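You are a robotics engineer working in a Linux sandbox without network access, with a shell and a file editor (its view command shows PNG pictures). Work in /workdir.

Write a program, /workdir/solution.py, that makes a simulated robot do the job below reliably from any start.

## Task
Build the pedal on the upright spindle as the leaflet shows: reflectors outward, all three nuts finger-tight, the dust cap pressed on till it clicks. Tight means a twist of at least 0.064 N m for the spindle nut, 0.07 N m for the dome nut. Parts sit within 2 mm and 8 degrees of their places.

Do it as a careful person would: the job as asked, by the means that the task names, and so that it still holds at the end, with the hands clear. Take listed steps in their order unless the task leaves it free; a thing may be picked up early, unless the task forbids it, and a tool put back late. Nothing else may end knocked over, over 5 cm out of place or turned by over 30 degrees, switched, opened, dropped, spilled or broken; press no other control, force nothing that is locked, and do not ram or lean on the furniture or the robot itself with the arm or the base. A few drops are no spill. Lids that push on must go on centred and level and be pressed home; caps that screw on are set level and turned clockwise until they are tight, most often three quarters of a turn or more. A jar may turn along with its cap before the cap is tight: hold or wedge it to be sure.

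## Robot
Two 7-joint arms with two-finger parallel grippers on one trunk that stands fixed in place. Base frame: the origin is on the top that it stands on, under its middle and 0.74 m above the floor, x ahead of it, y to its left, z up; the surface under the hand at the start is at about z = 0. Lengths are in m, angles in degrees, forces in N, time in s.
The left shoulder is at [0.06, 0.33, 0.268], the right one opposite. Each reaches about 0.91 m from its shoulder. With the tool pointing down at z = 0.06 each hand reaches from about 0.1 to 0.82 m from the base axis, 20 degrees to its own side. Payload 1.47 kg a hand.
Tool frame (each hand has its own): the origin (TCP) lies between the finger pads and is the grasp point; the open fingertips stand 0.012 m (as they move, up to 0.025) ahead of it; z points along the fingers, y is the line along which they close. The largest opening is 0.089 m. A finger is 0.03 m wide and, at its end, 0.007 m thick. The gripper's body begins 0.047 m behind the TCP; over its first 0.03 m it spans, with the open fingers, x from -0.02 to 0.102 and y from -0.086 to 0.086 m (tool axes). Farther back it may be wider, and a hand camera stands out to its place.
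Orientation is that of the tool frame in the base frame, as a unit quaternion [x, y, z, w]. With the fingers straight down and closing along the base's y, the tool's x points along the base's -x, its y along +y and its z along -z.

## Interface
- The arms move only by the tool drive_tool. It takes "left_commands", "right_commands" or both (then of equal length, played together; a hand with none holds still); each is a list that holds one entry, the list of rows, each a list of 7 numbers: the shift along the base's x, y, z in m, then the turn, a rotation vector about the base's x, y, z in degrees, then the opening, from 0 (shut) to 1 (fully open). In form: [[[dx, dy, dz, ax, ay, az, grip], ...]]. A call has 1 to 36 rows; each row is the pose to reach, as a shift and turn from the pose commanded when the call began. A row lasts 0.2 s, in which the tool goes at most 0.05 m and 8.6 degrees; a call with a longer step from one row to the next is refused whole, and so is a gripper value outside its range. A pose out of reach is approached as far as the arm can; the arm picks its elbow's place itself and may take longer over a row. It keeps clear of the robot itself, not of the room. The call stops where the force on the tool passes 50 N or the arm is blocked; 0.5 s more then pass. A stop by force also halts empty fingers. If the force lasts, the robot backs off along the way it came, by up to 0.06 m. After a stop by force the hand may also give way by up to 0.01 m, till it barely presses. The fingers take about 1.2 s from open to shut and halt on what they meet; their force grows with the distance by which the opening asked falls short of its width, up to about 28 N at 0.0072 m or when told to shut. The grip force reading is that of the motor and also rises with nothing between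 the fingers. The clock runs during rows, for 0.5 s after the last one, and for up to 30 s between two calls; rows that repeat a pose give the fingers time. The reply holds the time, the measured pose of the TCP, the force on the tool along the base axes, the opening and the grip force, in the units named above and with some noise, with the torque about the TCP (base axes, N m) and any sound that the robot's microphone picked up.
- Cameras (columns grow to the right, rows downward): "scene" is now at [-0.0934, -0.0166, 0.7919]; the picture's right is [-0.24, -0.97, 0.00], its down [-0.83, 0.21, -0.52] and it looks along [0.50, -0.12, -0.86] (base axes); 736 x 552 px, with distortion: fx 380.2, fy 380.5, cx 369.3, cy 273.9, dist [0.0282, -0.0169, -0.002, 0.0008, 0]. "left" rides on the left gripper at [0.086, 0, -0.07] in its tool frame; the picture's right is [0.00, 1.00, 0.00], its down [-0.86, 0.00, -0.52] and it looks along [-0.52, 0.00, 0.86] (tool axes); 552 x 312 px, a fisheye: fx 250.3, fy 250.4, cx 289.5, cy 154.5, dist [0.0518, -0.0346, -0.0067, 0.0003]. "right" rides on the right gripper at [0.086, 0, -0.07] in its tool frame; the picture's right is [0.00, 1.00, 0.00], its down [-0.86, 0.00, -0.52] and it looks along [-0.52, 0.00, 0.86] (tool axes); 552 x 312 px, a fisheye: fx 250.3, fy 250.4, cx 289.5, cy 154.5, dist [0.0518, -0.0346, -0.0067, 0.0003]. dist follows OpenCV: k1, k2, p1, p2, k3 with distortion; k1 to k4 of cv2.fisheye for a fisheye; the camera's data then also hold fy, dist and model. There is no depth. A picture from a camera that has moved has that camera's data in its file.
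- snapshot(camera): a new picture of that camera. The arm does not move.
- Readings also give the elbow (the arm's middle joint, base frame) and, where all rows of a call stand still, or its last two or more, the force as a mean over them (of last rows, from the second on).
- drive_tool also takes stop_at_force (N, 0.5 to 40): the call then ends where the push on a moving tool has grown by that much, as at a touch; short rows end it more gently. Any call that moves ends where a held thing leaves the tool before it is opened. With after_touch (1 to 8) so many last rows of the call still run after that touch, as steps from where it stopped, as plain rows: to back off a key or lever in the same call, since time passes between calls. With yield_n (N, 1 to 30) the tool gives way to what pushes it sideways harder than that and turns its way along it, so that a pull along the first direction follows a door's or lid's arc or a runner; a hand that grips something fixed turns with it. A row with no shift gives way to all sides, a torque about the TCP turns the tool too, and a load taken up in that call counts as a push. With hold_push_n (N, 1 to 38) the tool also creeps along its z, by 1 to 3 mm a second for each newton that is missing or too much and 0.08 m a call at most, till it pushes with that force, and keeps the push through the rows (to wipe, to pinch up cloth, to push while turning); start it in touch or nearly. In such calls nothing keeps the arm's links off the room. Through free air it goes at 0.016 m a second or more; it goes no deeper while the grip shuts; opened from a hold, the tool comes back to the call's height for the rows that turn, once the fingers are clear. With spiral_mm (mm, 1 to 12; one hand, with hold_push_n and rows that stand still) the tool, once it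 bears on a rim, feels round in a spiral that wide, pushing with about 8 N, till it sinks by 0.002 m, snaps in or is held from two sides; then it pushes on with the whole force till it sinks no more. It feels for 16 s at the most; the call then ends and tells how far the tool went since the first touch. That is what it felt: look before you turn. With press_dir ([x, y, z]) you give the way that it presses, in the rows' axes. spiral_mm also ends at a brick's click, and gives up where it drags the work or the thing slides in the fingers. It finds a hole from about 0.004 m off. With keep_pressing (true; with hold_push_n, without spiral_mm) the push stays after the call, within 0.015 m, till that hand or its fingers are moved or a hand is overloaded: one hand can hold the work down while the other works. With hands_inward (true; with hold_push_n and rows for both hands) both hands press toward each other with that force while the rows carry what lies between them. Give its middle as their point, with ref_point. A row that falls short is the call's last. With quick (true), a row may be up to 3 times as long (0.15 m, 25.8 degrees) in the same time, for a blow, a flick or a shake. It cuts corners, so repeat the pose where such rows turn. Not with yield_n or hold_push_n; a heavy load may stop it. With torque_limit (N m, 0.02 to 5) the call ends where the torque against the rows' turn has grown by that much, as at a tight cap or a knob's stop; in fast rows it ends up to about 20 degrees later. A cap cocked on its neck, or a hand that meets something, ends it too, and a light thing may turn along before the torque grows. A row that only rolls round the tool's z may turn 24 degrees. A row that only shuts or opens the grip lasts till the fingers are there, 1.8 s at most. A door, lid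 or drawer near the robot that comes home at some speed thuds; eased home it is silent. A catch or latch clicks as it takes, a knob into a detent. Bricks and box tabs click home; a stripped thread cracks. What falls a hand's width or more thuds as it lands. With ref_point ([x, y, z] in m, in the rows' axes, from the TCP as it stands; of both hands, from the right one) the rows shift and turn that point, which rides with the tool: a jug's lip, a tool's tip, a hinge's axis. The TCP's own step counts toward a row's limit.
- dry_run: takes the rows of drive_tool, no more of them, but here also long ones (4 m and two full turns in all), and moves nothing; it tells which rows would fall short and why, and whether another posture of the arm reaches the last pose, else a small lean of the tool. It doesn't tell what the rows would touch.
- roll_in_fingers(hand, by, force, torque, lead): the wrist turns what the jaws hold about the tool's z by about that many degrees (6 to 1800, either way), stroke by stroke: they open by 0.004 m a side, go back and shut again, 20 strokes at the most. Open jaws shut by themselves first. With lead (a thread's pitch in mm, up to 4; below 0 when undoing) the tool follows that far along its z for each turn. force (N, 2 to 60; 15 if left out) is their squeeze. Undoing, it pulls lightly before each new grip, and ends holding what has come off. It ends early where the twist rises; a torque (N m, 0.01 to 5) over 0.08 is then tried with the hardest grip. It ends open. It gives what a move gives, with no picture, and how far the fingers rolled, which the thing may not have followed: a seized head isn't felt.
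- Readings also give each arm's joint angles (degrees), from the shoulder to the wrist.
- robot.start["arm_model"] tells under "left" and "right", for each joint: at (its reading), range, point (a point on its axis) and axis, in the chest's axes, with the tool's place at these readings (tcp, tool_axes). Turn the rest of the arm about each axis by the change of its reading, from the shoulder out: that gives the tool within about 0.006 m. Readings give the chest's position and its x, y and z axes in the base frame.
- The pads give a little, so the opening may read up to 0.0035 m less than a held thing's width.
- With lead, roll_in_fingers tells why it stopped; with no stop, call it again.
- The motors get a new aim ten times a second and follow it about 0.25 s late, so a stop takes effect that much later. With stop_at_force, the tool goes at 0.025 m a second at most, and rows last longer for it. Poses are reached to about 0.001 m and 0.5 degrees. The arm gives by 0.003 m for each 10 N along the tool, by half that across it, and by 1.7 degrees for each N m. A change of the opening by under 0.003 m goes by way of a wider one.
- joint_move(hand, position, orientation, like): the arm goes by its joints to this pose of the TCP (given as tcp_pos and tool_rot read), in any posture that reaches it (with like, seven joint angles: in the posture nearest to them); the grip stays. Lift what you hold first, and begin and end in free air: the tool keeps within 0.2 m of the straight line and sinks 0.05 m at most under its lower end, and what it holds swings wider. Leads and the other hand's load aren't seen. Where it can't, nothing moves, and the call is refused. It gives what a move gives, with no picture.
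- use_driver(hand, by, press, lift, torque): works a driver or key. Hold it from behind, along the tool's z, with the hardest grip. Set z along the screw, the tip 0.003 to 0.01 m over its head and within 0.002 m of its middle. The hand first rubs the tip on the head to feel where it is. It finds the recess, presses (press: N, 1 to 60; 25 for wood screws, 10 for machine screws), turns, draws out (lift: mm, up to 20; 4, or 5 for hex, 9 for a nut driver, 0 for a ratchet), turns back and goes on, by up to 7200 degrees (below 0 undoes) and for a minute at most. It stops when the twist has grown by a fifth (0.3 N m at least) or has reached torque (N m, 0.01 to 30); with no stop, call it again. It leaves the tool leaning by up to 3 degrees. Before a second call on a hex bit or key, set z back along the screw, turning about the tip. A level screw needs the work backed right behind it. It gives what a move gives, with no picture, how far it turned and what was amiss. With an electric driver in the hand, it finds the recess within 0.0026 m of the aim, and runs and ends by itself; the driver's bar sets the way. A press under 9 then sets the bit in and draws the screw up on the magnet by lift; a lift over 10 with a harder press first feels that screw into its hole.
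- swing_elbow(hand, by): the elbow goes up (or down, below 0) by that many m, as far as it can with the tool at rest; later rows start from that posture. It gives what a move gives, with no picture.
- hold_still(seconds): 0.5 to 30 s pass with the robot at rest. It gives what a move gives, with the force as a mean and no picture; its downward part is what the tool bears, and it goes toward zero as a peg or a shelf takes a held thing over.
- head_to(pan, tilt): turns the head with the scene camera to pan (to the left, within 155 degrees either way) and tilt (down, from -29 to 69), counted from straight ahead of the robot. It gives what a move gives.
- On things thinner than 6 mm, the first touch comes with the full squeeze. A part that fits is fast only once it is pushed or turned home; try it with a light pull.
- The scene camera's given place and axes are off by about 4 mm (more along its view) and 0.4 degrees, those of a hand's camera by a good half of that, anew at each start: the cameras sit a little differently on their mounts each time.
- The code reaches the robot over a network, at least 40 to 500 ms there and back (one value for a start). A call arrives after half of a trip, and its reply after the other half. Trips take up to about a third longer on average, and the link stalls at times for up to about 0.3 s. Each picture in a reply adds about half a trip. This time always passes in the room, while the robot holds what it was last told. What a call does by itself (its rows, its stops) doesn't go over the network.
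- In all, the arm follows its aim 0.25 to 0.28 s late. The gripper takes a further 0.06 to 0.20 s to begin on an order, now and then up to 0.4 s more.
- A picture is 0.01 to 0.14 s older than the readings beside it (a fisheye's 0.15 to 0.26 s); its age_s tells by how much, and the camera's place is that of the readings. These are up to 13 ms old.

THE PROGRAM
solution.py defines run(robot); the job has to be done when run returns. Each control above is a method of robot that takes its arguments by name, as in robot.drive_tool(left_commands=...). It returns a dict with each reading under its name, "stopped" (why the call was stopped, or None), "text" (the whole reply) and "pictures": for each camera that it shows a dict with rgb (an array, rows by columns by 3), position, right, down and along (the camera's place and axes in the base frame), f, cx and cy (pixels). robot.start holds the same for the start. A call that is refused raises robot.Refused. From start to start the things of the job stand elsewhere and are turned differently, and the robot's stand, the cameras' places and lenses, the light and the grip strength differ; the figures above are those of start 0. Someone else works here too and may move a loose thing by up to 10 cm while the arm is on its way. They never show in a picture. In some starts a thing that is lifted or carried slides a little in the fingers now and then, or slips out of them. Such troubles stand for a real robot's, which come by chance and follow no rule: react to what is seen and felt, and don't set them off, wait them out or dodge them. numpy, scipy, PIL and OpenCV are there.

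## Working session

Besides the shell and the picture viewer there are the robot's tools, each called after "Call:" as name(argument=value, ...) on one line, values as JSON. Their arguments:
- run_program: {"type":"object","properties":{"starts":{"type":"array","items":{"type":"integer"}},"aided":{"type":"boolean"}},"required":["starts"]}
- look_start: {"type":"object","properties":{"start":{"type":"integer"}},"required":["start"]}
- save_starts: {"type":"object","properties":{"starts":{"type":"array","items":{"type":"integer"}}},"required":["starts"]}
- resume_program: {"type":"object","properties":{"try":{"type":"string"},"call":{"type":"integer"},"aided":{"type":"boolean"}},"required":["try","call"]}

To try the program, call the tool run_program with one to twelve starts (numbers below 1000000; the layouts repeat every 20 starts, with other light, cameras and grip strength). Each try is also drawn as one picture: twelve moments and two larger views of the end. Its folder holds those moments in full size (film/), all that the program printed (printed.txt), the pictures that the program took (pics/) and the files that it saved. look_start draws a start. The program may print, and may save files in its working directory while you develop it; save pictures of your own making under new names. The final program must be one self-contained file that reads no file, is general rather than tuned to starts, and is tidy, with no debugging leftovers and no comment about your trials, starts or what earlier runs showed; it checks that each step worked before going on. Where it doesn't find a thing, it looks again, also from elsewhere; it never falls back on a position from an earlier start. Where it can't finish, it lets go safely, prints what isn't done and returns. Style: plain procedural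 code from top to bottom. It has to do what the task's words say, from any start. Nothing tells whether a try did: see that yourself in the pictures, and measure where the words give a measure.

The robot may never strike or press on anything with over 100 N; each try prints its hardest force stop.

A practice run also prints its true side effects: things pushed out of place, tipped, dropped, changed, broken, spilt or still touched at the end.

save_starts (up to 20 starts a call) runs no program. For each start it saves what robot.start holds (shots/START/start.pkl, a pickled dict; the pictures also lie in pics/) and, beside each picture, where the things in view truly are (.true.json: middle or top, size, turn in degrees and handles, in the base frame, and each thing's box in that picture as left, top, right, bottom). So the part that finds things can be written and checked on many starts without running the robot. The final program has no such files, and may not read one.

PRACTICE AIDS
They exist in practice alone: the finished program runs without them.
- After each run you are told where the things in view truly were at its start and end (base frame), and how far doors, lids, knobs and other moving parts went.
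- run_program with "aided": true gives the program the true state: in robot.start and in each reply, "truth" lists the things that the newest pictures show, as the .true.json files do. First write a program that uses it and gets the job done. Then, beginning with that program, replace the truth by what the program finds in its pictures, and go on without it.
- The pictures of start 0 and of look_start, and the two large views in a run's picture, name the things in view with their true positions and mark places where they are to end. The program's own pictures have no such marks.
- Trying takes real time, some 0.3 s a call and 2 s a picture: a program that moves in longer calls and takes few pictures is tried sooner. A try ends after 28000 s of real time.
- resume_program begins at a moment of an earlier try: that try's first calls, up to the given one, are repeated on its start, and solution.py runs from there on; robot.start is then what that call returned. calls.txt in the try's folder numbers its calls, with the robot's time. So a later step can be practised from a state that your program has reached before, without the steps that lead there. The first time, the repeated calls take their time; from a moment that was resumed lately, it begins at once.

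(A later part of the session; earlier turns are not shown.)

```bash
cd /workdir; cat src/d_find.py
```

```text
# ---------------------------------------------------------------- the parts

# A tone is what sets a part off from the wood, as weights of lightness, warmth and greenness, and the
# lowest and highest that these three can be on the part.
BLACK = (-1.6, 0, 0), (-2.0, -0.3, -0.03), (-0.3, 0.05, 0.03)
GUNMETAL = (-1.6, 0, 0), (-1.0, -0.2, -0.03), (-0.3, 0.3, 0.03)
STEEL = (0, -6, 0), (-0.45, -0.3, -0.035), (0.5, 0.1, 0.02)
RED_SEAL = (0, 0, -12), (-0.5, -0.1, -0.13), (0.2, 0.3, -0.03)
BRASS = (0, 0, 9), (-0.4, 0.2, 0.04), (0.3, 0.7, 0.2)
AMBER = (0, 2.2, 0), (-0.7, 0.4, -0.03), (0.2, 1.6, 0.2)


def hold(height, depth, width, yaws, offsets=(0,), leans=(0,), ahead=0.0, tip=0.0, fuss=0.3):
    """Ways to grip a resting part: the point of it at height and ahead lies that deep between the pads and off
    their middle by an offset.

    tip is the change of lean that stands a fallen part up; fuss is the cost of each degree off the first lean.
    The hand may be raised by give, and shuts to the opening.
    """
    return SimpleNamespace(height=height, depth=depth, width=width, yaws=yaws, offsets=offsets, leans=leans,
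                           ahead=ahead, tip=tip, fuss=fuss, give=depth - 2, opening=0.0)


def any_hold(height, depth, width, yaws):
    return hold(height, depth, width, yaws, (0, -7, 7, -12, 12), (0, -15, 15, -30, 30, 45), fuss=0.07)


def pinch(thickness, width, yaws, leans, ahead=0.0):
    """A light grip with the fingers' corners, for a thin part on the ground: their flat ends would ride up over it."""
    way = hold(thickness, thickness, width, yaws, (-14,), leans, ahead, fuss=0.1)
    way.give, way.opening = 2.0, width - 1.3 * thickness
    return way


def rest(pose, height, footprint, period, holds, spare_holds=(), holder=None):
    """One way for a part to rest: its pose on the ground, and the height and size of the section that is looked for.

    period is the turn after which it looks the same (0 if round). holds are for fitting it or standing it up,
    spare_holds only for moving it to a free place. holder is the height of its foot on its own holder.
    """
    spare_holds = [*spare_holds, any_hold(holds[0].height, holds[0].depth, holds[0].width, holds[0].yaws)]
    return SimpleNamespace(pose=pose, height=height, footprint=footprint, period=period, holds=holds,
                           spare_holds=spare_holds, holder=holder)


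def lying(length, height, roll=0.0, slope=0.0):
    """On its side, with its top toward x."""
    return shift(z=height) @ turn(y=90 + slope) @ shift(z=-length / 2) @ turn(z=roll)


def on_edge(thickness, height, width, roll=0.0):
    """A ring or nut that stands on its rim."""
    return rest(lying(thickness, height / 2, roll), height / 2, (10, 10), 180,
                [hold(height / 2, 4, width, ACROSS, (-11,), tip=42)])


def kind(name, shape, tone, usual_match, rests, count=1):
    return SimpleNamespace(name=name, shape=shape, tone=tone, usual_match=usual_match, rests=rests, count=count)


UPRIGHT = np.eye(4)
ALL_ROUND, ON_FLATS, ACROSS, ALONG = range(0, 360, 15), range(0, 360, 60), (0, 180), (90, 270)
SLIGHT_LEANS, LEANS = (0, -12, 12), (0, -15, 15)
KINDS = {entry.name: entry for entry in [
    kind("end plate", END_PLATE, STEEL, 0.8, [
        rest(UPRIGHT, 2.5, (86, 29), 180, [hold(2.5, 7.5, 29, ACROSS), pinch(2.5, 29, ACROSS, (10,))],
             [pinch(2.5, 29, ACROSS, (10, 20, 30), ahead) for ahead in (-25, 0, 25)], holder=18)]),
    kind("barrel", BARREL, STEEL, 0.55, [
        rest(UPRIGHT, 10.5, (86, 29), 180, [hold(68, 17, 21, ACROSS)]),
        rest(lying(83.5, 12.7, 90, 3.1), 19, (83, 21), 360,
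             [hold(12, 7, 63, (0,), (-8,), (50, 45, 55), ahead=12, tip=-93.1),
              hold(12, 7, 63, (180,), (8,), (-38,), ahead=-12, tip=93.1)]),
        rest(lying(83.5, 37.2, 0, 9.3), 38, (83, 21), 360,
             [hold(35, 14, 21, (0,), leans=(50, 45, 55), ahead=14, tip=-99.3),
              hold(35, 14, 21, (180,), leans=(-42,), ahead=-14, tip=99.3)])]),
    kind("tread", TREAD, BLACK, 0.55, [
        rest(UPRIGHT, 45, (24, 24), 360, [hold(52, 11, 24, ACROSS, leans=LEANS)], [any_hold(52, 11, 24, ALONG)]),
        rest(lying(62, 12), 14, (62, 24), 180, [hold(15, 10, 24, ACROSS, (-3,), (50, 45, 55), ahead=18, tip=-90)],
             [any_hold(15, 10, 62, ALONG)])], count=2),
    kind("dust cap", DUST_CAP, BLACK, 0.75, [
        rest(UPRIGHT, 10, (22, 22), 0, [hold(13, 6.5, 25, ALL_ROUND, leans=LEANS)]),
        rest(lying(19.5, 12.5), 12, (21, 21), 360, [hold(12.5, 6, 25, (0,), (-6,), (48,), tip=-75),
                                                    hold(12.5, 6, 25, (180,), (-6,), (-20,), tip=72)]),
        rest(CAP_UPSIDE_DOWN, 10, (22, 22), 0, [hold(11, 6, 25, ALL_ROUND, (-6,), (-15,), tip=65)])]),
    kind("reflector", REFLECTOR, AMBER, 0.42, [
        rest(UPRIGHT, 40, (6, 16), 180, [hold(54, 7, 3, ALONG)], holder=10),
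        rest(lying(61, 1.5), 3, (61, 16), 180, [pinch(3, 16, ACROSS, (45,), 24)],
             [pinch(3, 16, ACROSS, (10, 20, 30), ahead) for ahead in (-20, 0, 20)]),
        rest(lying(61, 8, 90), 10, (61, 6), 180, [hold(12, 6, 3, ACROSS, (-8,), (45,), 24)])], count=2),
    kind("small bearing", SMALL_BEARING, RED_SEAL, 0.45, [
        rest(UPRIGHT, 5, (14, 14), 0, [hold(5, 6, 16, ALL_ROUND, leans=SLIGHT_LEANS)], holder=22),
        on_edge(5, 16, 16)]),
    kind("large bearing", LARGE_BEARING, RED_SEAL, 0.37, [
        rest(UPRIGHT, 6, (19, 19), 0, [hold(6, 7.5, 22, ALL_ROUND, leans=SLIGHT_LEANS)], holder=22),
        on_edge(6, 22, 22)]),
    kind("washer", WASHER, BRASS, 0.52, [
        rest(UPRIGHT, 2, (13, 13), 0, [hold(1.8, 6, 15, ALL_ROUND, leans=SLIGHT_LEANS),
                                       pinch(1.8, 15, ALL_ROUND, (30, 20))], holder=22)]),
    kind("spindle nut", SPINDLE_NUT, GUNMETAL, 0.53, [
        rest(UPRIGHT, 5, (13, 13), 60, [hold(6, 5, 13, ON_FLATS)], [any_hold(6, 4, 14, ALL_ROUND)], holder=22),
        on_edge(6.5, 13, 15, 30)]),
    kind("dome nut", DOME_NUT, STEEL, 0.32, [
        rest(UPRIGHT, 8, (10, 10), 60, [hold(6, 3.5, 11, range(30, 360, 60))], [any_hold(8.8, 6.3, 12, ALL_ROUND)]),
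        rest(lying(13, 5.5), 7, (10, 10), 360, [hold(6, 3.5, 12.7, (0,), (-12,), (55,), tip=-63),
                                                    hold(6, 4, 12.7, (180,), (-12,), tip=58)],
             [any_hold(6, 3.5, 12.7, ACROSS)])], count=2)]}

# parts are those found on the table; built are those on the spindle, whose seats are in the frame of the pedal.
# mistakes are finds that a closer look did not bear out.
room = SimpleNamespace(stand=None, pedal=None, leaflets=[], holders=[], parts=[], built=[], mistakes=[], boards=None,
                       clutter=None, first_views=None)


# ---------------------------------------------------------------- finding things

MAP_STEP = 2.0
MAP_LEVELS = np.array([3, 9, 19, 26, 50])
SURE = 0.8


def leaflet_solids():
    return [planes for pose in room.leaflets for planes in solids_at(LEAFLET, pose)]


def colour_map(views, low, high, z, step=MAP_STEP):
    """The colour that the views agree on at each spot of a level plane, and the number of views that see the spot.

    The tints are the middle ones; the lightness is one of the lightest, so that tall dark things don't smear.
    """
    spots = np.float32(plane(low, high, step, z))
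    coarse = spots[::4, ::4]
    colours, seen = [], []
    for view in views:
        pixels = project(view, spots)
        blocked = hidden_by(leaflet_solids(), coarse.reshape(-1, 3), eye(view)).reshape(coarse.shape[:2])
        blocked = np.kron(blocked, np.ones((4, 4), bool))[:spots.shape[0], :spots.shape[1]]
        seen.append((sample(view.open_sight, pixels) > 0.99) & ~blocked)
        colours.append(np.where(seen[-1][..., None], sample(view.colour, pixels), np.inf))
    count = np.sum(seen, 0)
    ranks = np.round((count[..., None] - 1).clip(0) * [0.85, 0.5, 0.5]).astype(int)
    agreed = np.take_along_axis(np.sort(colours, 0), ranks[None], 0)[0]
    return np.where(count[..., None] > 0, agreed, 0).astype(np.float32), count


def is_wood(colour):
    return (colour[..., 0] > -0.6) & (colour[..., 1] > -0.05) & (colour[..., 1] < 0.45) & (np.abs(colour[..., 2]) < 0.04)


def is_blue(colour):
    return colour[..., 1] < -0.35


def mean_over(image, mask):
    return cv2.filter2D(image, -1, np.float32(mask / mask.sum()))


def turned_axes(reach, step, angle):
    """Coordinates along and across a direction, on a square of cells."""
    x, y = np.mgrid[-int(reach / step):int(reach / step) + 1, -int(reach / step):int(reach / step) + 1] * step
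    cosine, sine, _ = heading(angle)
    return x * cosine + y * sine, y * cosine - x * sine


def peaks(responses, spacing, least, most):
    """The best responses of a stack that lie apart: the value, cell and layer of each."""
    best, found = np.max(responses, 0), []
    while len(found) < most and best.max() > least:
        cell = np.array(np.unravel_index(best.argmax(), best.shape))
        found.append((best.max(), cell, np.argmax([layer[tuple(cell)] for layer in responses])))
        best[tuple(map(slice, (cell - spacing).clip(0), cell + spacing + 1))] = 0
    return found


def likely_spots(colour, usable, tone, footprint, most):
    """Places and turns at which a rectangle has the tone and stands out on all sides from the wood or the stand."""
    length, width = footprint
    weights, lowest, highest = map(np.float32, tone)
    colour = np.where(is_blue(colour)[..., None], np.float32(0), colour)
    strength = np.maximum(colour @ weights, 0.3 * colour @ weights)
    in_tone = np.exp(-np.maximum(lowest - colour, colour - highest).clip(0) @ np.float32([5, 12, 60]))
    ground = np.float32(is_wood(colour))
    turns = np.arange(0, 180, 10) if length != width else [0]
    responses = []
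    for angle in turns:
        along, across = turned_axes(np.hypot(length, width) / 2 + 9, MAP_STEP, angle)
        beyond_end, beyond_side = np.abs(along) - length / 2, np.abs(across) - width / 2
        outside = np.maximum(beyond_end, beyond_side)
        band = (outside > 2) & (outside < 8)
        sides = [band & (beyond_end >= beyond_side) & (along * sign > 0) for sign in (-1, 1)]
        sides += [band & (beyond_end < beyond_side) & (across * sign > 0) for sign in (-1, 1)]
        around = [mean_over(strength, side) for side in sides]
        contrast = mean_over(strength, outside < 0) - (np.max(around, 0) + np.mean(around, 0)) / 2
        responses.append(np.tanh(2 * contrast) * mean_over(in_tone, outside < 0) * (0.15 + mean_over(ground, band)) * usable)
    return [(score, cell * MAP_STEP, turns[layer])
            for score, cell, layer in peaks(responses, max(4, int(0.7 * width / MAP_STEP)), 0.08, most)]


def nearest_views(views, point, count):
    """The nearest views that have the point in open sight."""
    point = np.array([point], float)
    showing = [view for view in views if sample(view.open_sight, project(view, point))[0] > 0.99
               and not hidden_by(leaflet_solids(), point, eye(view))[0]]
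    return sorted(showing, key=lambda view: np.linalg.norm(eye(view) - point))[:count]


def level_moves(reach, step):
    return plane((-reach, -reach), (reach + 0.1, reach + 0.1), step, 0).reshape(-1, 3)


def best_match(views, shape, poses, moves, blockers=()):
    scores = [edge_match(views, shape, pose, moves, blockers) for pose in poses]
    which, move = np.unravel_index(np.argmax(scores), np.shape(scores))
    return scores[which][move], shift(*moves[move]) @ poses[which]


def find_stand(views, low, high):
    """The blue plate with a spindle on it, or None."""
    colour, count = colour_map(views, low, high, STAND_TOP)
    blue = np.float32(is_blue(colour) & (count > 1))
    turns = np.arange(-90, 90, 5)
    responses = []
    for angle in turns:
        along, across = turned_axes(70, MAP_STEP, angle)
        outside = np.maximum(np.abs(along) - 35, np.abs(across) - 45)
        responses.append(mean_over(blue, outside < 0) - mean_over(blue, (outside > 0) & (outside < 8)))
    found = []
    for _, cell, layer in peaks(responses, 25, 0.3, 3):
        spot = shift(*(low + cell * MAP_STEP))
        found.append(best_match(nearest_views(views, spot[:3, 3], 8), STAND,
                                [spot @ turn(z=turns[layer] + more) for more in (-8, -4, 0, 4, 8)], level_moves(12, 1.5)))
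    score, pose = max(found, key=lambda entry: entry[0], default=(0, None))
    return pose if score > 0.13 else None


def move_camera(views, error):
    camera.offset = camera.offset + error
    for view in views:
        view.pose = shift(*-error) @ view.pose


def calibrate(views, stand):
    """Fits the errors of the camera's given place along with the stand, whose heights are known; returns its pose."""
    terms = np.vstack([np.c_[np.eye(3)[:, :2], view.tool[:3, :3]] for view in views])
    steady = np.linalg.lstsq(terms, np.concatenate([(view.pose - view.tool)[:3, 3] for view in views]), None)[0]
    move_camera(views, np.array([*steady[:2], 0]))
    for shape, reaches in ((STAND, (6, 4, 3, 2)), (STAND_DETAIL, (2, 1.5, 1.2))):
        mount, before = camera.mount, stand

        def placed(x, y, z, yaw, *error):
            camera.mount = mount @ shift(*error[:3]) @ turn(*error[3:])
            return shift(x, y, z) @ before @ turn(z=yaw)

        stand = fit(views, shape, placed, [9, 9, 1, 5, 4, 4, 4, 0.5, 0.5, 0.5], reaches)
    move_camera(views, UP * stand[2, 3])
    for view in views:
        develop(view)
    return shift(z=-stand[2, 3]) @ stand


def find_leaflets(views, low, high):
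    """The leaning cards, by the long straight edge where their paper meets the table."""
    step = 4.0
    spots = np.float32(plane(low, high, step, 0))
    count, white = 0.01, 0.004
    for view in views:
        pixels = project(view, spots)
        colour = sample(view.colour, pixels)
        from_front = (sample(view.open_sight, pixels) > 0.99) & (eye(view)[0] < spots[..., 0] + 150)
        count, white = count + from_front, white + (from_front & (colour[..., 1] < -0.05) & (colour[..., 0] > -0.4))
    paper = np.float32(white / count)
    turns = np.arange(-30, 31, 2)
    responses = []
    for angle in turns:
        behind, along = turned_axes(240, step, angle)
        within, beside = np.abs(along) < 210, (np.abs(along) > 210) & (np.abs(along) < 234)
        responses.append(mean_over(paper, within & (behind > 0) & (behind < 16))
                         - mean_over(paper, within & (behind < 0) & (behind > -16))
                         - 0.3 * mean_over(paper, beside & (behind > 0) & (behind < 16)))
    poses = []
    for contrast, cell, layer in peaks(responses, np.array([40, 75]), 0.35, 6):
        rough = shift(*(low + cell * step)) @ turn(z=turns[layer])
        _, rough = best_match(views, LEAFLET, [rough], plane((-4, -110), (5, 111), 2, 0).reshape(-1, 3) @ rough[:3, :3].T)
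        pose = fit(views, LEAFLET, lambda x, y, yaw: rough @ shift(x, y) @ turn(z=yaw), [20, 20, 5], (6, 4, 2))
        if contrast + edge_match(views, LEAFLET, pose)[0] > 0.85:
            poses.append(pose)
    return poses


def refit(views, shape, pose, blockers=(), reaches=(2.5, 1.5, 1.2), rise=0.01, lean=0.01):
    """The pose slid and turned on its ground to fit the pictures best; rise and lean tell how far it may do these."""
    middle = apply(pose, shape.corners.mean(0))
    return fit(views, shape, lambda x, y, z, *spin: shift(x, y, z) @ about(middle, turn(*spin)) @ pose,
               [5, 5, rise, lean, lean, 15], reaches, blockers)


def height_of(sort):
    return sort.shape.corners[:, 2].max()


def size_of(sort):
    return np.ptp(sort.shape.corners, axis=0).max()


def middle_of(part):
    return apply(part.pose, (part.kind.shape.corners.min(0) + part.kind.shape.corners.max(0)) / 2)


def grounds_at(spot, way):
    """The heights on which a part may rest there."""
    on_stand = np.all(np.abs(apply(inverse(room.stand), [*spot, 0])[:2]) < (42, 52))
    return ([STAND_TOP, 0.0] if on_stand else [0.0, BOARD_TOP]) + ([way.holder] if way.holder else [])


def right_way_round(views, pose, blockers=()):
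    """The quarter turn of a tread's pose at which the slot in its upper end fits best."""
    flips = [pose @ turn(z=yaw) for yaw in (0, 90, 180, 270)]
    best = best_match(views, TREAD_END, flips, level_moves(1.2, 0.6), blockers)[1]
    return refit(views, TREAD, best, blockers, (1.5, 1.2))


def match_of(views, sort, pose):
    """How well a part at the pose fits the views, about 1 where it is right; a cap's hollow tells which end is up."""
    match = edge_match(views, sort.shape, pose)[0] / sort.usual_match
    if sort.shape is DUST_CAP and abs(pose[2, 2]) > 0.8:
        upside_down = pose[2, 2] < 0
        if upside_down != (edge_match(views, CAP_MOUTH, pose if upside_down else pose @ CAP_UPSIDE_DOWN)[0] > 0.33):
            return 0.75 * match
    return match


def examine(views, sort, way, spot, angle, reach=5):
    """The part of that sort, resting that way, that fits best near the spot; a long one lies near the angle."""
    views = nearest_views(views, [*spot, (way.holder or 0) + way.height], 7)
    turns = np.arange(0, 90 if way.period == 360 and sort.shape is TREAD else max(way.period, 1), 15)
    if way.footprint[0] > 50:
        turns = np.add.outer(np.arange(0, way.period, 180), angle + np.array([-8, 0, 8])).ravel()
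    rough = [best_match(views, sort.shape, [shift(*spot, ground) @ turn(z=yaw) @ way.pose for yaw in turns],
                        level_moves(reach, reach / 4)) for ground in grounds_at(spot, way)]
    least = max(0.2 * sort.usual_match, 0.6 * max(match for match, _ in rough))
    poses = [refit(views, sort.shape, pose) for match, pose in rough if match > least] or [rough[0][1]]
    match, pose = best_match(views, sort.shape, poses, np.zeros((1, 3)))
    if way.period == 360 and sort.shape is TREAD and match > least:
        pose = right_way_round(views, pose)
    return SimpleNamespace(kind=sort, rest=way, pose=pose, match=match_of(views, sort, pose))


def examine_freely(views, sort, spot):
    """A list of the part that fits best near the spot at any height and lean, as where it has fallen on other things.

    Its match is marked down, since so free a fit flatters it.
    """
    def fitted(way, start):
        pose = refit(views, sort.shape, start, (), (8, 6, 4, 3, 2, 1.5, 1.2), 10, 20)
        return SimpleNamespace(kind=sort, rest=way, pose=pose, match=0.8 * match_of(views, sort, pose))

    low, high = spot - 100, spot + 100
    near = np.linalg.norm(plane(low, high, MAP_STEP, 0)[..., :2] - spot, axis=-1) < 10 + 0.5 * size_of(sort)
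    maps = {level: colour_map(views, low, high, level) for level in range(3, 50, 9)}
    found = []
    for way in sort.rests:
        starts = [(tone, shift(*low + place, level - way.height) @ turn(z=angle))
                  for level, (colour, count) in maps.items() if level > way.height - 6
                  for tone, place, angle in likely_spots(colour, (count > 1) * near, sort.tone, way.footprint, 2)]
        turns = np.arange(0, max(way.period, 1), 180 if way.footprint[0] > 50 else 45)
        found += [fitted(way, ground @ turn(z=yaw) @ way.pose)
                  for (_, ground), yaw in product(sorted(starts, key=lambda start: -start[0])[:4], turns)]
    for rough in sorted(found, key=lambda part: -part.match)[:2]:
        found += [fitted(rough.rest, shift(z=z) @ rough.pose) for z in (-5, 5)]
    return sorted(found, key=lambda part: -part.match)[:1]


def changes_between(views, earlier, low, high):
    """Marks the spots of an area round which the views differ from earlier ones taken from the same places."""
    spots = np.float32(plane(low, high, MAP_STEP, STAND_TOP))
    total, count = 0.0, 0.1
    for pair in zip(views, earlier):
        pixels = [project(view, spots) for view in pair]
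        now, before = (sample(cv2.GaussianBlur(view.colour, (0, 0), 1), at) for view, at in zip(pair, pixels))
        seen = np.prod([sample(view.open_sight, at) for view, at in zip(pair, pixels)], 0) > 0.99
        total, count = total + seen * np.minimum(np.abs(now - before) @ np.float32([1, 2, 5]), 0.4), count + seen
    return widened(np.float32(total / count > 0.2), 14)


def stand_rims(low, high):
    """Marks the spots of an area on the stand's bolts and along its edges, whose colour is like that of steel."""
    spots = plane(low, high, MAP_STEP, 0)
    near = np.linalg.norm(spots - room.stand[:3, 3], axis=-1) < 70
    local = apply(inverse(room.stand), spots[near])
    near[near] = (np.abs(distance_to(STAND.solids, local + 3 * UP)) < 2) | (distance_to(STAND_DETAIL.solids, local + 8 * UP) < 2)
    return near


def proposals(views, sort, way, low, high, maps, within):
    """Where parts may rest that way within an area, the likeliest first; maps keeps the area's colour maps."""
    spots = []
    grounds = (0, STAND_TOP, BOARD_TOP, way.holder or 0)
    for level in {MAP_LEVELS[np.abs(MAP_LEVELS - ground - way.height).argmin()] for ground in grounds}:
        if level not in maps:
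            maps[level] = colour_map(views, low, high, level)
            maps[level][0][stand_rims(low, high)] = 0
        colour, count = maps[level]
        spots += [(tone, low + spot, angle)
                  for tone, spot, angle in likely_spots(colour, (count > 1) * within, sort.tone, way.footprint, 20)]
    return sorted(spots, key=lambda entry: -entry[0])[:12 + 12 * sort.count]


def is_taken(point, parts):
    """Whether the point lies on one of the parts, on a leaflet, on the stand's fittings or on what is built."""
    things = [(part.kind.shape, part.pose) for part in parts] + [(STAND_DETAIL, room.stand)] + built_things()
    solids = [planes for thing in things for planes in solids_at(*thing)] + leaflet_solids()
    return distance_to(solids, np.array([point]))[0] < 3.5


def is_false(part):
    """Whether a find is some other known thing, or one that has been mistaken for such a part before."""
    section = apply(part.pose @ inverse(part.rest.pose), UP * part.rest.height)
    holders = [planes for shape, pose, _ in room.holders for planes in solids_at(shape, pose)]
    inside_holder = middle_of(part)[2] < 18 and distance_to(holders, np.array([[*section[:2], BOARD_TOP]]))[0] < 0.5
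    return (inside_holder or is_taken(middle_of(part), room.parts) or is_taken(section, room.parts)
            or any(other.kind is part.kind and other.rest is part.rest and other.match < SURE
                   and np.linalg.norm(middle_of(other) - middle_of(part)) < 5 for other in room.mistakes))


def built_things():
    return [(part.kind.shape, room.pedal @ part.seat) for part in room.built]


def count_missing(sort):
    return max(0, sort.count - sum(part.kind is sort for part in room.parts + room.built))


def odd_finds(views, rough_finds):
    """Free fits near the likeliest of the rough finds."""
    spots, found = [], []
    for rough in sorted(rough_finds, key=lambda part: -part.tone):
        middle = middle_of(rough)
        if len(spots) < 6 and all(np.linalg.norm(middle[:2] - spot) > 0.5 * size_of(rough.kind) for spot in spots):
            spots.append(middle[:2])
            for part in examine_freely(nearest_views(views, middle, 5), rough.kind, middle[:2]):
                part.tone = rough.tone
                found.append(part)
    return found


def find_parts(views, low, high, sorts, within=1):
    """Adds the missing parts of these sorts that the views show within an area, or its marked spots, to the room's list."""
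    maps = {}
    for sort in sorts:
        missing = count_missing(sort)
        found, sure = [], []
        for way in sort.rests:
            for tone, spot, angle in proposals(views, sort, way, low, high, maps, within) if len(sure) < missing else ():
                if len(sure) >= missing and tone < 0.9 * min(part.tone for part in sure):
                    break
                if not is_taken([*spot, (way.holder or 0) + way.height], room.parts + sure):
                    part = examine(views, sort, way, spot, angle)
                    part.tone = tone
                    found.append(part)
                    sure += [part] if part.match > SURE and not is_false(part) else []
        if len(sure) < missing and size_of(sort) > 15:
            found += odd_finds(views, [part for part in found if not is_false(part)])
        for part in sorted(found, key=lambda part: -part.match * part.tone):
            if missing and part.match > 0.5 and not is_false(part):
                room.parts.append(part)
                missing -= 1
```

```bash
cd /workdir; cat src/e_room.py
```

```text
# ---------------------------------------------------------------- what is in the way

MAP_LOW, MAP_HIGH = np.array([-100, -900]), np.array([800, 500])
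MAP_SIZE = ((MAP_HIGH - MAP_LOW) / MAP_STEP).astype(int)
MARGINS = (0, 2, 4, 6, 10, 14)


def cells(points):
    """The height maps' cells under the points, as an index."""
    return tuple(np.round((points[..., :2] - MAP_LOW) / MAP_STEP).astype(int).clip(0, MAP_SIZE - 1).T)


def widened(heights, margin):
    size = 2 * int(margin / MAP_STEP) + 1
    return cv2.dilate(heights, cv2.getStructuringElement(cv2.MORPH_ELLIPSE, (size, size)))


def known_things(without=None):
    return ([(STAND, room.stand)] + [(LEAFLET, pose) for pose in room.leaflets] + built_things()
            + [(shape, pose) for shape, pose, owner in room.holders if owner is not without]
            + [(part.kind.shape, part.pose) for part in room.parts if part is not without])


def heights_of(things):
    """A map of how high the things stand over each cell."""
    heights = np.zeros(MAP_SIZE, np.float32)
    for shape, pose in things:
        rows, columns = cells(apply(pose, shape.corners))
        low, high = np.array([rows.min(), columns.min()]).clip(1) - 1, np.minimum([rows.max() + 2, columns.max() + 2], MAP_SIZE)
        spots = plane(MAP_LOW + low * MAP_STEP, MAP_LOW + high * MAP_STEP, MAP_STEP, 0)
        window = heights[low[0]:high[0], low[1]:high[1]]
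        for planes in solids_at(shape, pose):
            slope = np.where(np.abs(planes[:, 2]) < 1e-6, 1e-6, planes[:, 2])
            crossing = -(spots @ planes[:, :3].T + planes[:, 3] - np.hypot(planes[:, 0], planes[:, 1])) / slope
            top, bottom = crossing[..., slope > 0].min(-1), crossing[..., slope < 0].max(-1)
            np.maximum(window, np.where(top >= bottom, top, 0), out=window)
    return heights


def map_boards(views):
    """The boards are of a warmer wood than the table. Other kits' are thicker, and the wide ones hold tall, thin things."""
    colour, _ = colour_map(views, MAP_LOW, MAP_HIGH, BOARD_TOP - 1)
    warm = cv2.morphologyEx(np.uint8(colour[..., 1] > 0.12), cv2.MORPH_OPEN, np.ones((7, 7), np.uint8))
    heights = np.zeros(MAP_SIZE, np.float32)
    for outline in cv2.findContours(warm, cv2.RETR_EXTERNAL, cv2.CHAIN_APPROX_SIMPLE)[0]:
        board = cv2.fillConvexPoly(np.zeros_like(warm), cv2.convexHull(outline), 1)
        inside = cv2.distanceTransform(board, cv2.DIST_L2, 3) * MAP_STEP
        if any(board[cells(pose[:3, 3])] for _, pose, _ in room.holders):
            np.maximum(heights, BOARD_TOP * board, out=heights)
        elif inside.max() > 15:
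            np.maximum(heights, np.minimum(25 * board + 4 * inside * (inside.max() > 62), 130), out=heights)
    return heights


def map_clutter(views):
    """How high unknown things may stand: up to where no view sees the wood through them, with little overhang."""
    evidence = []
    for view in views:
        known = np.zeros(view.open_sight.shape, np.uint8)
        for shape, pose in known_things():
            pixels = project(view, apply(pose, shape.edges[:, 0]))
            if sample(view.open_sight, pixels).any():
                cv2.fillConvexPoly(known, cv2.convexHull(np.round(pixels).astype(np.int32)), 1)
        telling = view.open_sight * (1 - cv2.dilate(known, np.ones((5, 5), np.uint8)))
        evidence.append(np.stack([telling, telling * ~is_wood(view.colour)], -1))
    spots = np.float32(plane(MAP_LOW, MAP_HIGH, 2 * MAP_STEP, 0))
    heights = np.zeros(spots.shape[:2], np.float32)
    maybe = footing = np.ones(heights.shape, bool)
    for z in range(4, 200, 8):
        points = spots[maybe] + np.float32(UP * z)
        telling, against = sum(sample(image, project(view, points)) for view, image in zip(views, evidence)).T
        heights[maybe] = np.where((telling > 1.5) & (against > 0.85 * telling), z + 6, heights[maybe])
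        if z == 28:
            footing = widened(heights, 8) > 0
        if z >= 28:
            maybe = footing & (widened(heights, 4) > z - 30)
    return np.kron(heights, np.ones((2, 2), np.float32))


def load_points(opening):
    """Points all over the hand and what it holds, in the tool frame."""
    points = hand_points(round(opening))
    if arm.held:
        points = np.vstack([points, apply(arm.held.in_hand, arm.held.kind.shape.edges[:, 0])])
    return points


def obstacles(without=None):
    """Height maps of the known and of the unknown things, widened by each of the margins."""
    known = np.maximum(room.boards, heights_of(known_things(without)))
    return [[widened(heights, margin) for margin in MARGINS] for heights in (known, room.clutter)]


def clearances(maps, points):
    """By how many of the margins the points clear the known and the unknown things; 0 where they meet them."""
    under = cells(points)
    return [sum(bool(np.all(points[:, 2] > heights[under] + 0.4)) for heights in stack) for stack in maps]


def lift_needed(maps, pose, opening):
    points = apply(pose, load_points(opening))
    under = cells(points)
    return max(0.0, np.max(np.maximum(maps[0][-1][under], maps[1][-1][under]) + (20 if arm.held else 12) - points[:, 2]))


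def hover(maps, pose, opening):
    """The pose, raised till the hand is well clear of everything."""
    return shift(z=lift_needed(maps, pose, opening)) @ pose


def route(maps, goal, other_way=False, straighten=False):
    """Up, across at a height that clears everything, and down to the goal; a load rises only as its way asks.

    The hand may straighten for the way across.
    """
    height = (min if arm.held else max)(arm.aim[2, 3], goal[2, 3])
    start, end = (shift(z=height - pose[2, 3]) @ pose for pose in (arm.aim, goal))
    first, last = (hand_pose(pose[:3, 3], hand_yaw(pose)) if straighten else pose for pose in (start, end))
    across = way_across(first, last, other_way)
    across = [start] + (through(start, [first, *across, end]) if straighten else across)
    needs = [lift_needed(maps, pose, grip_gap()) for pose in across]
    lifts = np.maximum.accumulate(ndimage.maximum_filter1d(needs, 5 if arm.held else 2 * len(needs)))
    return through(arm.aim, [shift(z=lift) @ pose for lift, pose in zip(lifts, across)] + [goal])


def grip_gap():
    return gap() if arm.held else arm.opening


def route_choices(goal):
    """The kinds of route worth trying; there are several near the wrist's limits or where the hand leans far."""
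    near_limit = abs(wrist_roll_at(goal)) > 125
    leaning = max(abs(hand_lean(pose)) for pose in (arm.aim, goal)) > 25
    return list(product(range(1 + near_limit), range(1 + leaning)))


def proven_route(maps, goal):
    """A route to the goal that the arm can follow, or None."""
    for choice in route_choices(goal):
        poses = route(maps, goal, *choice)
        some = poses[::-int(np.ceil(len(poses) / MAX_ROWS))][::-1]
        reply = ask("dry_run", right_commands=[rows_for(arm.aim, some, [arm.opening] * len(some))])
        if "right hand would fall short" not in reply:
            return poses
    return None


def follow(poses):
    """Drives along a route, and tidies the posture before the hand sinks; returns why it stopped, or None."""
    sinks = 1 + max(range(len(poses)), key=lambda k: (round(poses[k][2, 3]), k))
    stop = drive(poses[:sinks])
    if not stop:
        tidy_posture()
    return stop or drive(poses[sinks:])


def travel(goal):
    maps = obstacles()
    doubtful = len(route_choices(goal)) > 1
    stop = follow(doubtful and proven_route(maps, goal) or route(maps, goal))
    if stop == FELL_SHORT:
        tidy_posture()
        stop = follow(proven_route(maps, goal) or route(maps, goal))
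    if stop:
        raise Trouble(stop)


def is_alike(pose, other):
    return np.linalg.norm(pose[:3, 3] - other[:3, 3]) < 16 and np.linalg.norm(turn_between(pose, other)) < 10


def limit_cost(pose):
    """Grows near the ends of the wrist's range, and where the arm would have to fold up against its own base."""
    from_base = np.hypot(*(apply(pose, [-22, 0, -150]) - arm.base)[:2])
    return max(0.0, abs(wrist_roll_at(pose)) - 150) / 6 + max(0.0, 180 - 0.18 * pose[2, 3] - from_base) / 3


def wrist_cost(pose):
    """Grows with the wrist's way to the pose, and steeply near the ends of its range."""
    return abs(wrist_roll_at(pose) - arm.reading["right_joint angles"][6]) / 180 + limit_cost(pose)


# ---------------------------------------------------------------- looking round

SURVEY = [(400, -150, -15), (400, 50, 0), (220, 50, 0), (230, -130, 0), (240, -150, 180), (240, 50, 180), (420, 50, 180),
          (420, -150, 180), (420, -350, 180), (280, -340, 180), (250, -550, 180), (420, -550, 180), (400, -350, 30),
          (400, -550, 10), (230, -550, 0)]
SECOND_SURVEY = [(330, -450, 90), (480, -250, 90), (330, -250, -90), (480, -50, -90), (330, -50, 90), (180, -50, -90),
                 (330, 130, -90), (480, 130, 0), (180, -480, 90), (480, -450, -90)]
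SEARCH_LOW, SEARCH_HIGH = np.array([-30, -700]), np.array([600, 220])
KIT_REACH = 370.0


def views_from_above(places):
    """Views from a height that clears everything on the table."""
    views = []
    for x, y, yaw in places:
        rise(max(0.0, FREE_HEIGHT - arm.aim[2, 3]))
        drive(way_across(arm.aim, hand_pose([x, y, FREE_HEIGHT], yaw)))
        views.append(look())
    return views


def views_round_stand():
    """Near views from all sides, with the hand leaning to and fro."""
    views = []
    first = bearing(room.stand[:3, 3] - arm.base) + 30
    for k in range(6):
        yaw = first + 60 * k
        point = room.stand[:3, 3] + UP * (175, 210)[k % 2] + heading(yaw + 90) * (30, -30, 0)[k % 3]
        lean = (-12, 18)[k % 2]
        with suppress(Trouble):
            travel(hover(obstacles(), hand_pose(point + heading(yaw) * 1.5 * lean, yaw, lean), arm.opening))
        views.append(look())
    return views


def survey():
    """Finds the stand, calibrates the camera on it, and maps the parts and all else on the table."""
    room.boards = room.clutter = np.zeros(MAP_SIZE, np.float32)
    views = views_from_above(SURVEY)
    learn_table_colour(views)
    room.first_views = list(views)
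    room.stand = find_stand(views, SEARCH_LOW, SEARCH_HIGH)
    if room.stand is None:
        views += views_from_above(SECOND_SURVEY)
        room.stand = find_stand(views, SEARCH_LOW, SEARCH_HIGH)
    if room.stand is None:
        raise Missing("the stand with the spindle was not found")
    room.leaflets = find_leaflets(views, np.array([100, -1100]), np.array([800, 700]))
    views += views_round_stand()
    room.pedal = room.stand = calibrate(views, room.stand)
    find_parts(views, SEARCH_LOW, SEARCH_HIGH, KINDS.values())
    for part in room.parts:
        if part.rest.holder and abs(part.pose[2, 3] - part.rest.holder) < 1:
            room.holders.append((HOLDERS.get(part.kind.name, PEG), shift(z=-part.pose[2, 3]) @ part.pose, part))
    room.boards, room.clutter = map_boards(views), map_clutter(views)


def views_of(point, count, height):
    """Views of a point from several sides, with the hand at least that height over it."""
    maps = obstacles()
    hiding = [planes for shape, pose in known_things() if distance_to(solids_at(shape, pose), np.array([point]))[0] > 4
              for planes in solids_at(shape, pose)]
    options = []
    for yaw, (back, lean) in product(range(0, 360, 20), ((0, 0), (35, 0), (-30, 15), (40, -15))):
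        pose = hover(maps, hand_pose(point + UP * height - heading(yaw) * back, yaw, lean), grip_gap())
        hidden = hidden_by(hiding, np.array([point]), apply(pose, [86, 0, -70]))[0]
        options.append(((pose[2, 3] - point[2]) / 50 + 4 * hidden + abs(back) / 70, pose))
    views = []
    for _ in range(count + 14):
        if len(views) == count or not options:
            break
        pose = options.pop(int(np.argmin([cost + wrist_cost(pose) for cost, pose in options])))[1]
        if proven_route(maps, pose):
            travel(pose)
            views.append(look())
        near = 55 if views and is_alike(views[-1].tool, pose) else 5
        options = [(cost + (abs(wrap(hand_yaw(other) - hand_yaw(pose))) < near) * (5 if near > 5 else 0.5), other)
                   for cost, other in options]
    if not views:
        straighten_up()
        raise Trouble("the hand finds no place to look from")
    return views


def round_stand(reach):
    """Marks the spots of the searched area within that reach of the spindle."""
    return np.linalg.norm(plane(SEARCH_LOW, SEARCH_HIGH, MAP_STEP, 0) - room.stand[:3, 3], axis=-1) < reach


def is_still_there(part, views, changed):
    """Whether the views show the part where it was; less is asked where nothing seems to have changed."""
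    middle = middle_of(part)
    cell = ((middle[:2] - SEARCH_LOW) / MAP_STEP).astype(int).clip(0, np.array(changed.shape) - 1)
    match = edge_match(nearest_views(views, middle, 7), part.kind.shape, part.pose)[0] / part.kind.usual_match
    return match > (0.6 if changed[tuple(cell)] else 0.3) * min(part.match, 1)


def take_stock():
    """Finds the loose parts anew after they may have moved, first of all where something has changed."""
    set_opening(FULL_OPENING)
    views = views_from_above(SURVEY)
    changed = changes_between(views, room.first_views, SEARCH_LOW, SEARCH_HIGH)
    room.parts = [part for part in room.parts if is_still_there(part, views, changed)]
    for within in (changed, round_stand(KIT_REACH)):
        find_parts(views, SEARCH_LOW, SEARCH_HIGH, KINDS.values(), within)
    room.clutter = map_clutter(views)


def search(sort, around):
    """Looks for a missing part near a place, then over the whole table from two sets of places; returns it."""
    before = list(room.parts)
    for attempt in range(around is None, 3):
        if attempt == 0:
            find_parts(views_of(np.array([*around[:2], 10.0]), 5, 190), around[:2] - 150, around[:2] + 150, [sort])
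        elif attempt == 1:
            take_stock()
        else:
            find_parts(views_from_above(SECOND_SURVEY), SEARCH_LOW, SEARCH_HIGH, [sort], round_stand(KIT_REACH + 100))
        for part in room.parts:
            if part.kind is sort and not any(part is old for old in before):
                return part
    raise Missing(f"no {sort.name} was found")


def is_on_table(sort, least=0.0):
    """Whether all parts of that sort that aren't built lie on the table, each with at least that match."""
    if count_missing(sort):
        take_stock()
        for part in [part for part in room.parts if part.kind is sort and part.match < SURE]:
            if not look_closely(part):
                forget(part)
    return not count_missing(sort) and all(part.match >= least for part in room.parts if part.kind is sort)
```

```bash
cd /workdir; cat src/f_hand.py
```

```text
# ---------------------------------------------------------------- picking up and putting down

FINGER_ROOM = 9.0


def grips_for(part, holds, heights=None):
    """The grips that the holds allow, raised where the fingertips would meet the ground or the map of heights."""
    ground = part.pose @ inverse(part.rest.pose)
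    floor = min(ground[2, 3], BOARD_TOP)
    for way in holds:
        tip = tip_length(way.width)
        for yaw, lean, offset in product(way.yaws, way.leans, way.offsets):
            pose = ground @ turn(z=yaw) @ hand_pose([way.ahead, 0, way.height], 0, lean) @ shift(-offset, 0, way.depth - tip)
            if heights is None:
                short = max(0.0, floor + 0.8 - apply(pose, [(-16, 0, tip), (16, 0, tip)])[:, 2].min())
            else:
                points = apply(pose, hand_points(round(way.width + FINGER_ROOM)))
                short = max(0.0, np.max(heights[cells(points)] + 0.8 - points[:, 2]))
            if short < way.give:
                yield SimpleNamespace(pose=shift(z=short) @ pose, width=way.width, opening=way.opening, tip=way.tip,
                                      on_ground=short > 0 or way.opening > 0,
                                      point=np.array([offset, 0, tip - way.depth]), then=[],
                                      cost=abs(lean - way.leans[0]) * way.fuss + abs(offset - way.offsets[0]) / 30
                                      + 10 * abs(pose[2, 1]) + short / way.depth + 8 * (way.opening > 0))


def safest(maps, options, opening, least):
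    """Of the options, each with a pose, a cost and the poses that follow, the best one that is clear and within reach."""
    ranked = []
    for option in options:
        known, unknown = clearances(maps, apply(option.pose, load_points(opening(option))))
        if known >= least and unknown >= least - 1:
            cost = option.cost + wrist_cost(option.pose) + sum(map(limit_cost, option.then)) - known - 0.7 * unknown
            ranked.append((cost, len(ranked), option))
    refused, everything = [], obstacles()
    for _, _, option in sorted(ranked):
        poses = [option.pose, *option.then]
        if len(refused) < 20 and not any(is_alike(pose, other) for pose in poses for other in refused):
            beyond = next((pose for pose in poses if not proven_route(everything, pose)), None)
            if beyond is None:
                return option
            refused.append(beyond)
    return None


def best_grip(part, holds, least, failed, place=None):
    """The safest grip that hasn't failed; given a place, only one with which the part can be brought there."""
    maps = obstacles(without=part)
    options = [grip for grip in grips_for(part, holds, maps[0][0] if least == 1 else None)
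               if not any(is_alike(grip.pose, pose) for pose in failed)]
    if place is not None and part.rest is part.kind.rests[0]:
        for grip in options:
            grip.then = [place @ inverse(part.pose) @ grip.pose]
    return safest(maps, options, lambda grip: grip.width + FINGER_ROOM, least)


def roomy_grips(maps, part, pose, holds):
    """The hand's poses for grips that would have ample room if the part lay at the pose."""
    for grip in grips_for(SimpleNamespace(pose=pose, rest=part.rest), holds):
        if min(clearances(maps, apply(grip.pose, hand_points(round(grip.width + FINGER_ROOM))))) > 2:
            yield grip.pose


def forget(part):
    room.parts = [other for other in room.parts if other is not part]


def look_closely(part):
    """Measures how the part rests from near views; returns the views, or None if it isn't there any more."""
    middle = middle_of(part)
    top = apply(part.pose, part.kind.shape.corners)[:, 2].max()
    angle = bearing((part.pose @ inverse(part.rest.pose))[:3, 0])
    views = []
    for height in (60, 25):
        views += views_of(np.array([*middle[:2], top - 1]), 3, height)
        best, *others = sorted((examine(views, part.kind, way, middle[:2], angle, 4) for way in part.kind.rests),
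                               key=lambda seen: -seen.match * (1.1 if seen.rest is part.kind.rests[0] else 1))
        if best.match < 0.4 or all(other.match < 0.8 * best.match for other in others):
            break
    under, known = cells(apply(best.pose, part.kind.shape.corners)), obstacles(without=part)[0]
    on_uneven_ground = known[3][under].max() > known[0][under].min() + 2
    on_holder = best.pose[2, 3] > 15 + best.rest.pose[2, 3] and best.match > SURE
    if not on_holder and (on_uneven_ground or best.match < (0.9 if size_of(part.kind) > 50 else 0.55)):
        best = max([best, *examine_freely(views, part.kind, middle[:2])], key=lambda seen: seen.match)
    if best.match < 0.55:
        room.mistakes.append(part)
        return None
    part.rest, part.pose, part.match = best.rest, best.pose, best.match
    room.clutter = np.where(widened(heights_of([(part.kind.shape, part.pose)]), 6) > 0, np.float32(0), room.clutter)
    return views


def pick(part, grip, views):
    """Takes the part and lifts it clear."""
    set_opening(grip.width + FINGER_ROOM)
    travel(hover(obstacles(), grip.pose, arm.opening))
    view = look()
    seen = refit(views + [view], part.kind.shape, part.pose, reaches=(2.5, 1.5, 1.2),
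                 lean=2 if part.kind.shape is REFLECTOR else 0.01)
    if edge_match([view], part.kind.shape, seen)[0] < 0.25 * part.kind.usual_match:
        raise Trouble(f"the {part.kind.name} is not where it was")
    goal, part.pose = (seen @ inverse(part.pose) if part.rest.period else shift(*(seen - part.pose)[:3, 3])) @ grip.pose, seen
    go(shift(z=arm.aim[2, 3] - goal[2, 3]) @ goal)
    if feel_down(arm.aim[2, 3] - goal[2, 3] - 2.5, 5, 5):
        rise(40)
        raise Trouble(f"a finger met something beside the {part.kind.name}")
    settle(shift(z=1.5 * grip.on_ground) @ goal, grip.point, 0.6)
    on_ground = grip.on_ground and feel_down(5, 2, 0.5)
    closing = shift(z=0.5 * (on_ground and not grip.opening)) @ arm.aim
    empty = drive([closing] * 4, [arm.opening] + [grip.opening] * 3)
    if empty or not max(grip.width - 4, grip.opening + 0.8) < gap() < grip.width + 2.5:
        set_opening(grip.width + FINGER_ROOM)
        rise(40)
        raise Trouble(f"the fingers missed the {part.kind.name}")
    drift = inverse(measured()) @ goal
    along, _, down = apply(drift, grip.point) - grip.point
    pitch = turn_between(np.eye(4), drift)[1]
    part.in_hand = shift(along, 0, down) @ about(grip.point, turn(y=pitch)) @ inverse(goal) @ part.pose
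    part.grip, part.gap, arm.held = grip, gap(), part
    forget(part)
    rise(12, 4)
    go(hover(obstacles(), arm.aim, gap()))
    see_held(look())


def see_held(view):
    """Measures how the held part sits in the fingers; a large change is put down to a slide along them."""
    part = arm.held
    shape, point = part.kind.shape, part.grip.point

    def fitted(held, spreads):
        pose = fit([view], shape, lambda x, y, z, *spin: view.tool @ shift(x, y, z) @ about(point, turn(*spin)) @ held,
                   spreads, (2.5, 1.5, 1.2))
        return edge_match([view], shape, pose)[0], pose

    match, pose = fitted(part.in_hand, [0.15, 0.15, 0.15, 0.2, 0.3, 0.5])
    pitches = np.arange(-15, 16, 1.5) if height_of(part.kind) > 30 else [0]
    tilted = [view.tool @ about(point, turn(y=pitch)) @ part.in_hand for pitch in pitches]
    rough = best_match([view], shape, tilted, -np.outer(np.arange(-2, min(22, height_of(part.kind) + 1), 0.5), UP))[1]
    slid_match, slid = fitted(inverse(view.tool) @ rough, [0.5, 0.3, 1, 0.3, 1, 0.5])
    if slid_match > 1.2 * match + 0.05:
        match, pose = slid_match, slid
    if match > 0.15:
        part.in_hand = inverse(view.tool) @ pose
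    return match


def let_go():
    arm.held = None
    set_opening(gap() + FINGER_ROOM)


def free_spots(maps):
    """Spots of bare table with much room round them, well within reach and away from the spindle."""
    room_round = ndimage.distance_transform_edt(np.maximum(maps[0][0], maps[1][0]) < 1) * MAP_STEP
    spots = plane(MAP_LOW, MAP_HIGH, MAP_STEP, 0)
    reach = np.linalg.norm(spots - arm.base, axis=-1)
    fair = ((reach > 190) & (reach < 520) & (spots[..., 0] > 130) & (spots[..., 0] < 480) & (spots[..., 1] > -560)
            & (spots[..., 1] < 90) & (np.linalg.norm(spots - room.stand[:3, 3], axis=-1) > 100))
    return [(size, spots[tuple(cell)]) for size, cell, _ in peaks([np.minimum(room_round, 90) * fair], 15, 12, 14)]


def put_down(tip=0.0):
    """Sets the held part on a free spot as it lay, or stood up by changing the hand's lean by tip.

    Where it can, it chooses a spot and turn at which the part can be gripped properly.
    """
    maps, part = obstacles(), arm.held
    middle = apply(part.in_hand, part.kind.shape.corners.mean(0))
    options = []
    for (size, spot), yaw in product(free_spots(maps), range(0, 360, 30)):
        pose = turn(z=yaw) @ part.rest.pose @ inverse(part.in_hand) @ turn(y=tip)
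        lowest = apply(pose, load_points(gap()))[:, 2].min()
        pose = shift(*(spot - apply(pose, middle))[:2], 4 - lowest) @ pose
        resting = shift(z=-4) @ pose @ part.in_hand
        then = [] if tip else list(islice(roomy_grips(maps, part, resting, part.rest.holds), 1))
        options.append(SimpleNamespace(pose=pose, then=then, cost=-size / 20))
    place = (safest(maps, [option for option in options if option.then], lambda option: gap() + FINGER_ROOM, 2)
             or safest(maps, [option for option in options if not option.then], lambda option: gap() + FINGER_ROOM, 1))
    if place is None:
        raise Trouble("there is no free spot on the table")
    travel(hover(maps, place.pose, gap()))
    see_held(look())
    lowest = apply(arm.aim, load_points(gap()))[:, 2].min()
    if not feel_down(lowest - 4, 4, 3):
        feel_down(10, 2.5, 0.6)
    part.pose = measured() @ part.in_hand
    let_go()
    room.parts.append(part)
    go(hover(obstacles(), arm.aim, arm.opening), 15)
    if tip:
        part.rest, part.pose = part.kind.rests[0], shift(*part.pose[:2, 3]) @ turn(z=bearing(part.pose[:3, 1]) - 90)


def drag(part):
    """Presses the shut fingertips on a part that can't be gripped, and draws it toward where it can."""
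    maps = obstacles(without=part)
    corners = apply(part.pose, part.kind.shape.corners)
    top = np.array([*middle_of(part)[:2], corners[:, 2].max() + 1])
    underside = top + (apply(part.pose, part.kind.shape.edges[:, 0]) - top) * [0.55, 0.55, 0]
    underside[:, 2] = corners[:, 2].min() + 2
    touches = [hand_pose(top, yaw, lean) @ shift(15 * (lean > 0), 0, -tip_length(0))
               for yaw, lean in product(ALL_ROUND, (0, 20, 40))]
    touches = [pose for pose in touches if clearances(maps, apply(pose, hand_points(0)))[0]]
    options = []
    for angle, length in product(ALL_ROUND, (20, 45, 80)):
        moves = [shift(*heading(angle) * reach) for reach in range(length, 0, -5)]
        if clearances(maps, np.vstack([apply(move, underside) for move in moves]))[0]:
            grips = roomy_grips(maps, part, moves[0] @ part.pose, part.rest.spare_holds + part.rest.holds)
            cost = length / 30 if next(grips, None) is not None else 12 - length / 30
            for pose in touches:
                least = min(min(clearances(maps, apply(move @ pose, hand_points(0)))) for move in moves[::4])
                options += [SimpleNamespace(pose=pose, then=[moves[0] @ pose], move=moves[0],
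                                            cost=cost + hand_lean(pose) / 12 - least)] * (least > 0)
    best = safest(maps, options, lambda option: 0, 1)
    if best is None:
        raise Trouble(f"the hand can't get at the {part.kind.name}")
    set_opening(0)
    travel(hover(obstacles(), best.pose, 0))
    feel_down(arm.aim[2, 3] - best.pose[2, 3] + np.ptp(corners[:, 2]), 3, 1.5)
    start = measured()
    drive([arm.aim] * 3 + between(arm.aim, best.move @ arm.aim, 3), hold_push_n=3, press_dir=[0, 0, -1])
    part.pose = shift(*(measured() - start)[:2, 3]) @ part.pose
    ease_off(max(10.0, lift_needed(obstacles(), arm.aim, 0)))
    set_opening(FULL_OPENING)


def choose_grip(part, wanted, failed, offset, place):
    """A grip or None, and whether it is one for fitting the part; the others stand it up or move it to a free spot."""
    holds = [way for way in part.rest.holds if wanted or way.tip]
    if offset and part.rest is part.kind.rests[0]:
        holds = [SimpleNamespace(**{**vars(way), "offsets": (offset,)}) for way in holds]
    for least in (2, 1):
        grip = best_grip(part, holds, least, failed, place)
        if grip:
            return grip, not grip.tip
        grip = best_grip(part, part.rest.spare_holds, least, failed)
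        if grip:
            return grip, False
    return None, False


def confirm(part):
    """Looks closely at a part, and for it again if it has gone; returns it and the near views."""
    for _ in range(4):
        views = look_closely(part)
        if views:
            return part, views
        forget(part)
        part = search(part.kind, middle_of(part))
    raise Missing(f"no {part.kind.name} was found")


def handle(part, wanted, offset=0, place=None):
    """Brings a part into the hand, ready for fitting, if it is wanted, or else onto a free spot."""
    failed = []
    for _ in range(10):
        part, views = confirm(part)
        if not wanted and not is_in_the_way(part):
            return part
        grip, ready = choose_grip(part, wanted, failed, offset, place)
        if grip is None:
            drag(part)
            continue
        try:
            pick(part, grip, views)
        except Dropped:
            raise
        except Trouble as why:
            print(f"Trying again: {why}.")
            failed.append(grip.pose)
            continue
        if ready:
            return part
        put_down(grip.tip)
    raise Trouble(f"the {part.kind.name} could not be picked up")


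def fetch(sort, offset=0, place=None):
    part = max((part for part in room.parts if part.kind is sort), key=lambda part: min(part.match, SURE), default=None)
    return handle(part or search(sort, None), True, offset, place)


def free_hand():
    """After a trouble: lifts the hand clear, and sets down what it holds."""
    try:
        if arm.held is None:
            let_go()
        go(hover(obstacles(), arm.aim, gap()), 5, stop_at_force=15)
        if arm.held:
            put_down()
    except Trouble:
        let_go()
        ease_off(max(5.0, lift_needed(obstacles(), arm.aim, arm.opening)))


def persist(action, *arguments):
    """The action's result; it is begun anew if it runs into trouble."""
    for _ in range(2):
        try:
            return action(*arguments)
        except Trouble as why:
            print(f"Trying again: {why}.")
            free_hand()
    return action(*arguments)


def is_in_the_way(part):
    """Whether the part lies where the pedal or the hand at work on it would meet it or shut it in."""
    corners = apply(part.pose, part.kind.shape.corners) - room.stand[:3, 3]
    reach = 40 if part.kind.shape is BARREL else 62 if corners[:, 2].max() > 30 else 52
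    return np.hypot(corners[:, 0], corners[:, 1]).min() < reach and not any(owner is part for *_, owner in room.holders)


def clear_round_spindle():
    for part in list(filter(is_in_the_way, room.parts)):
        handle(part, False)
```

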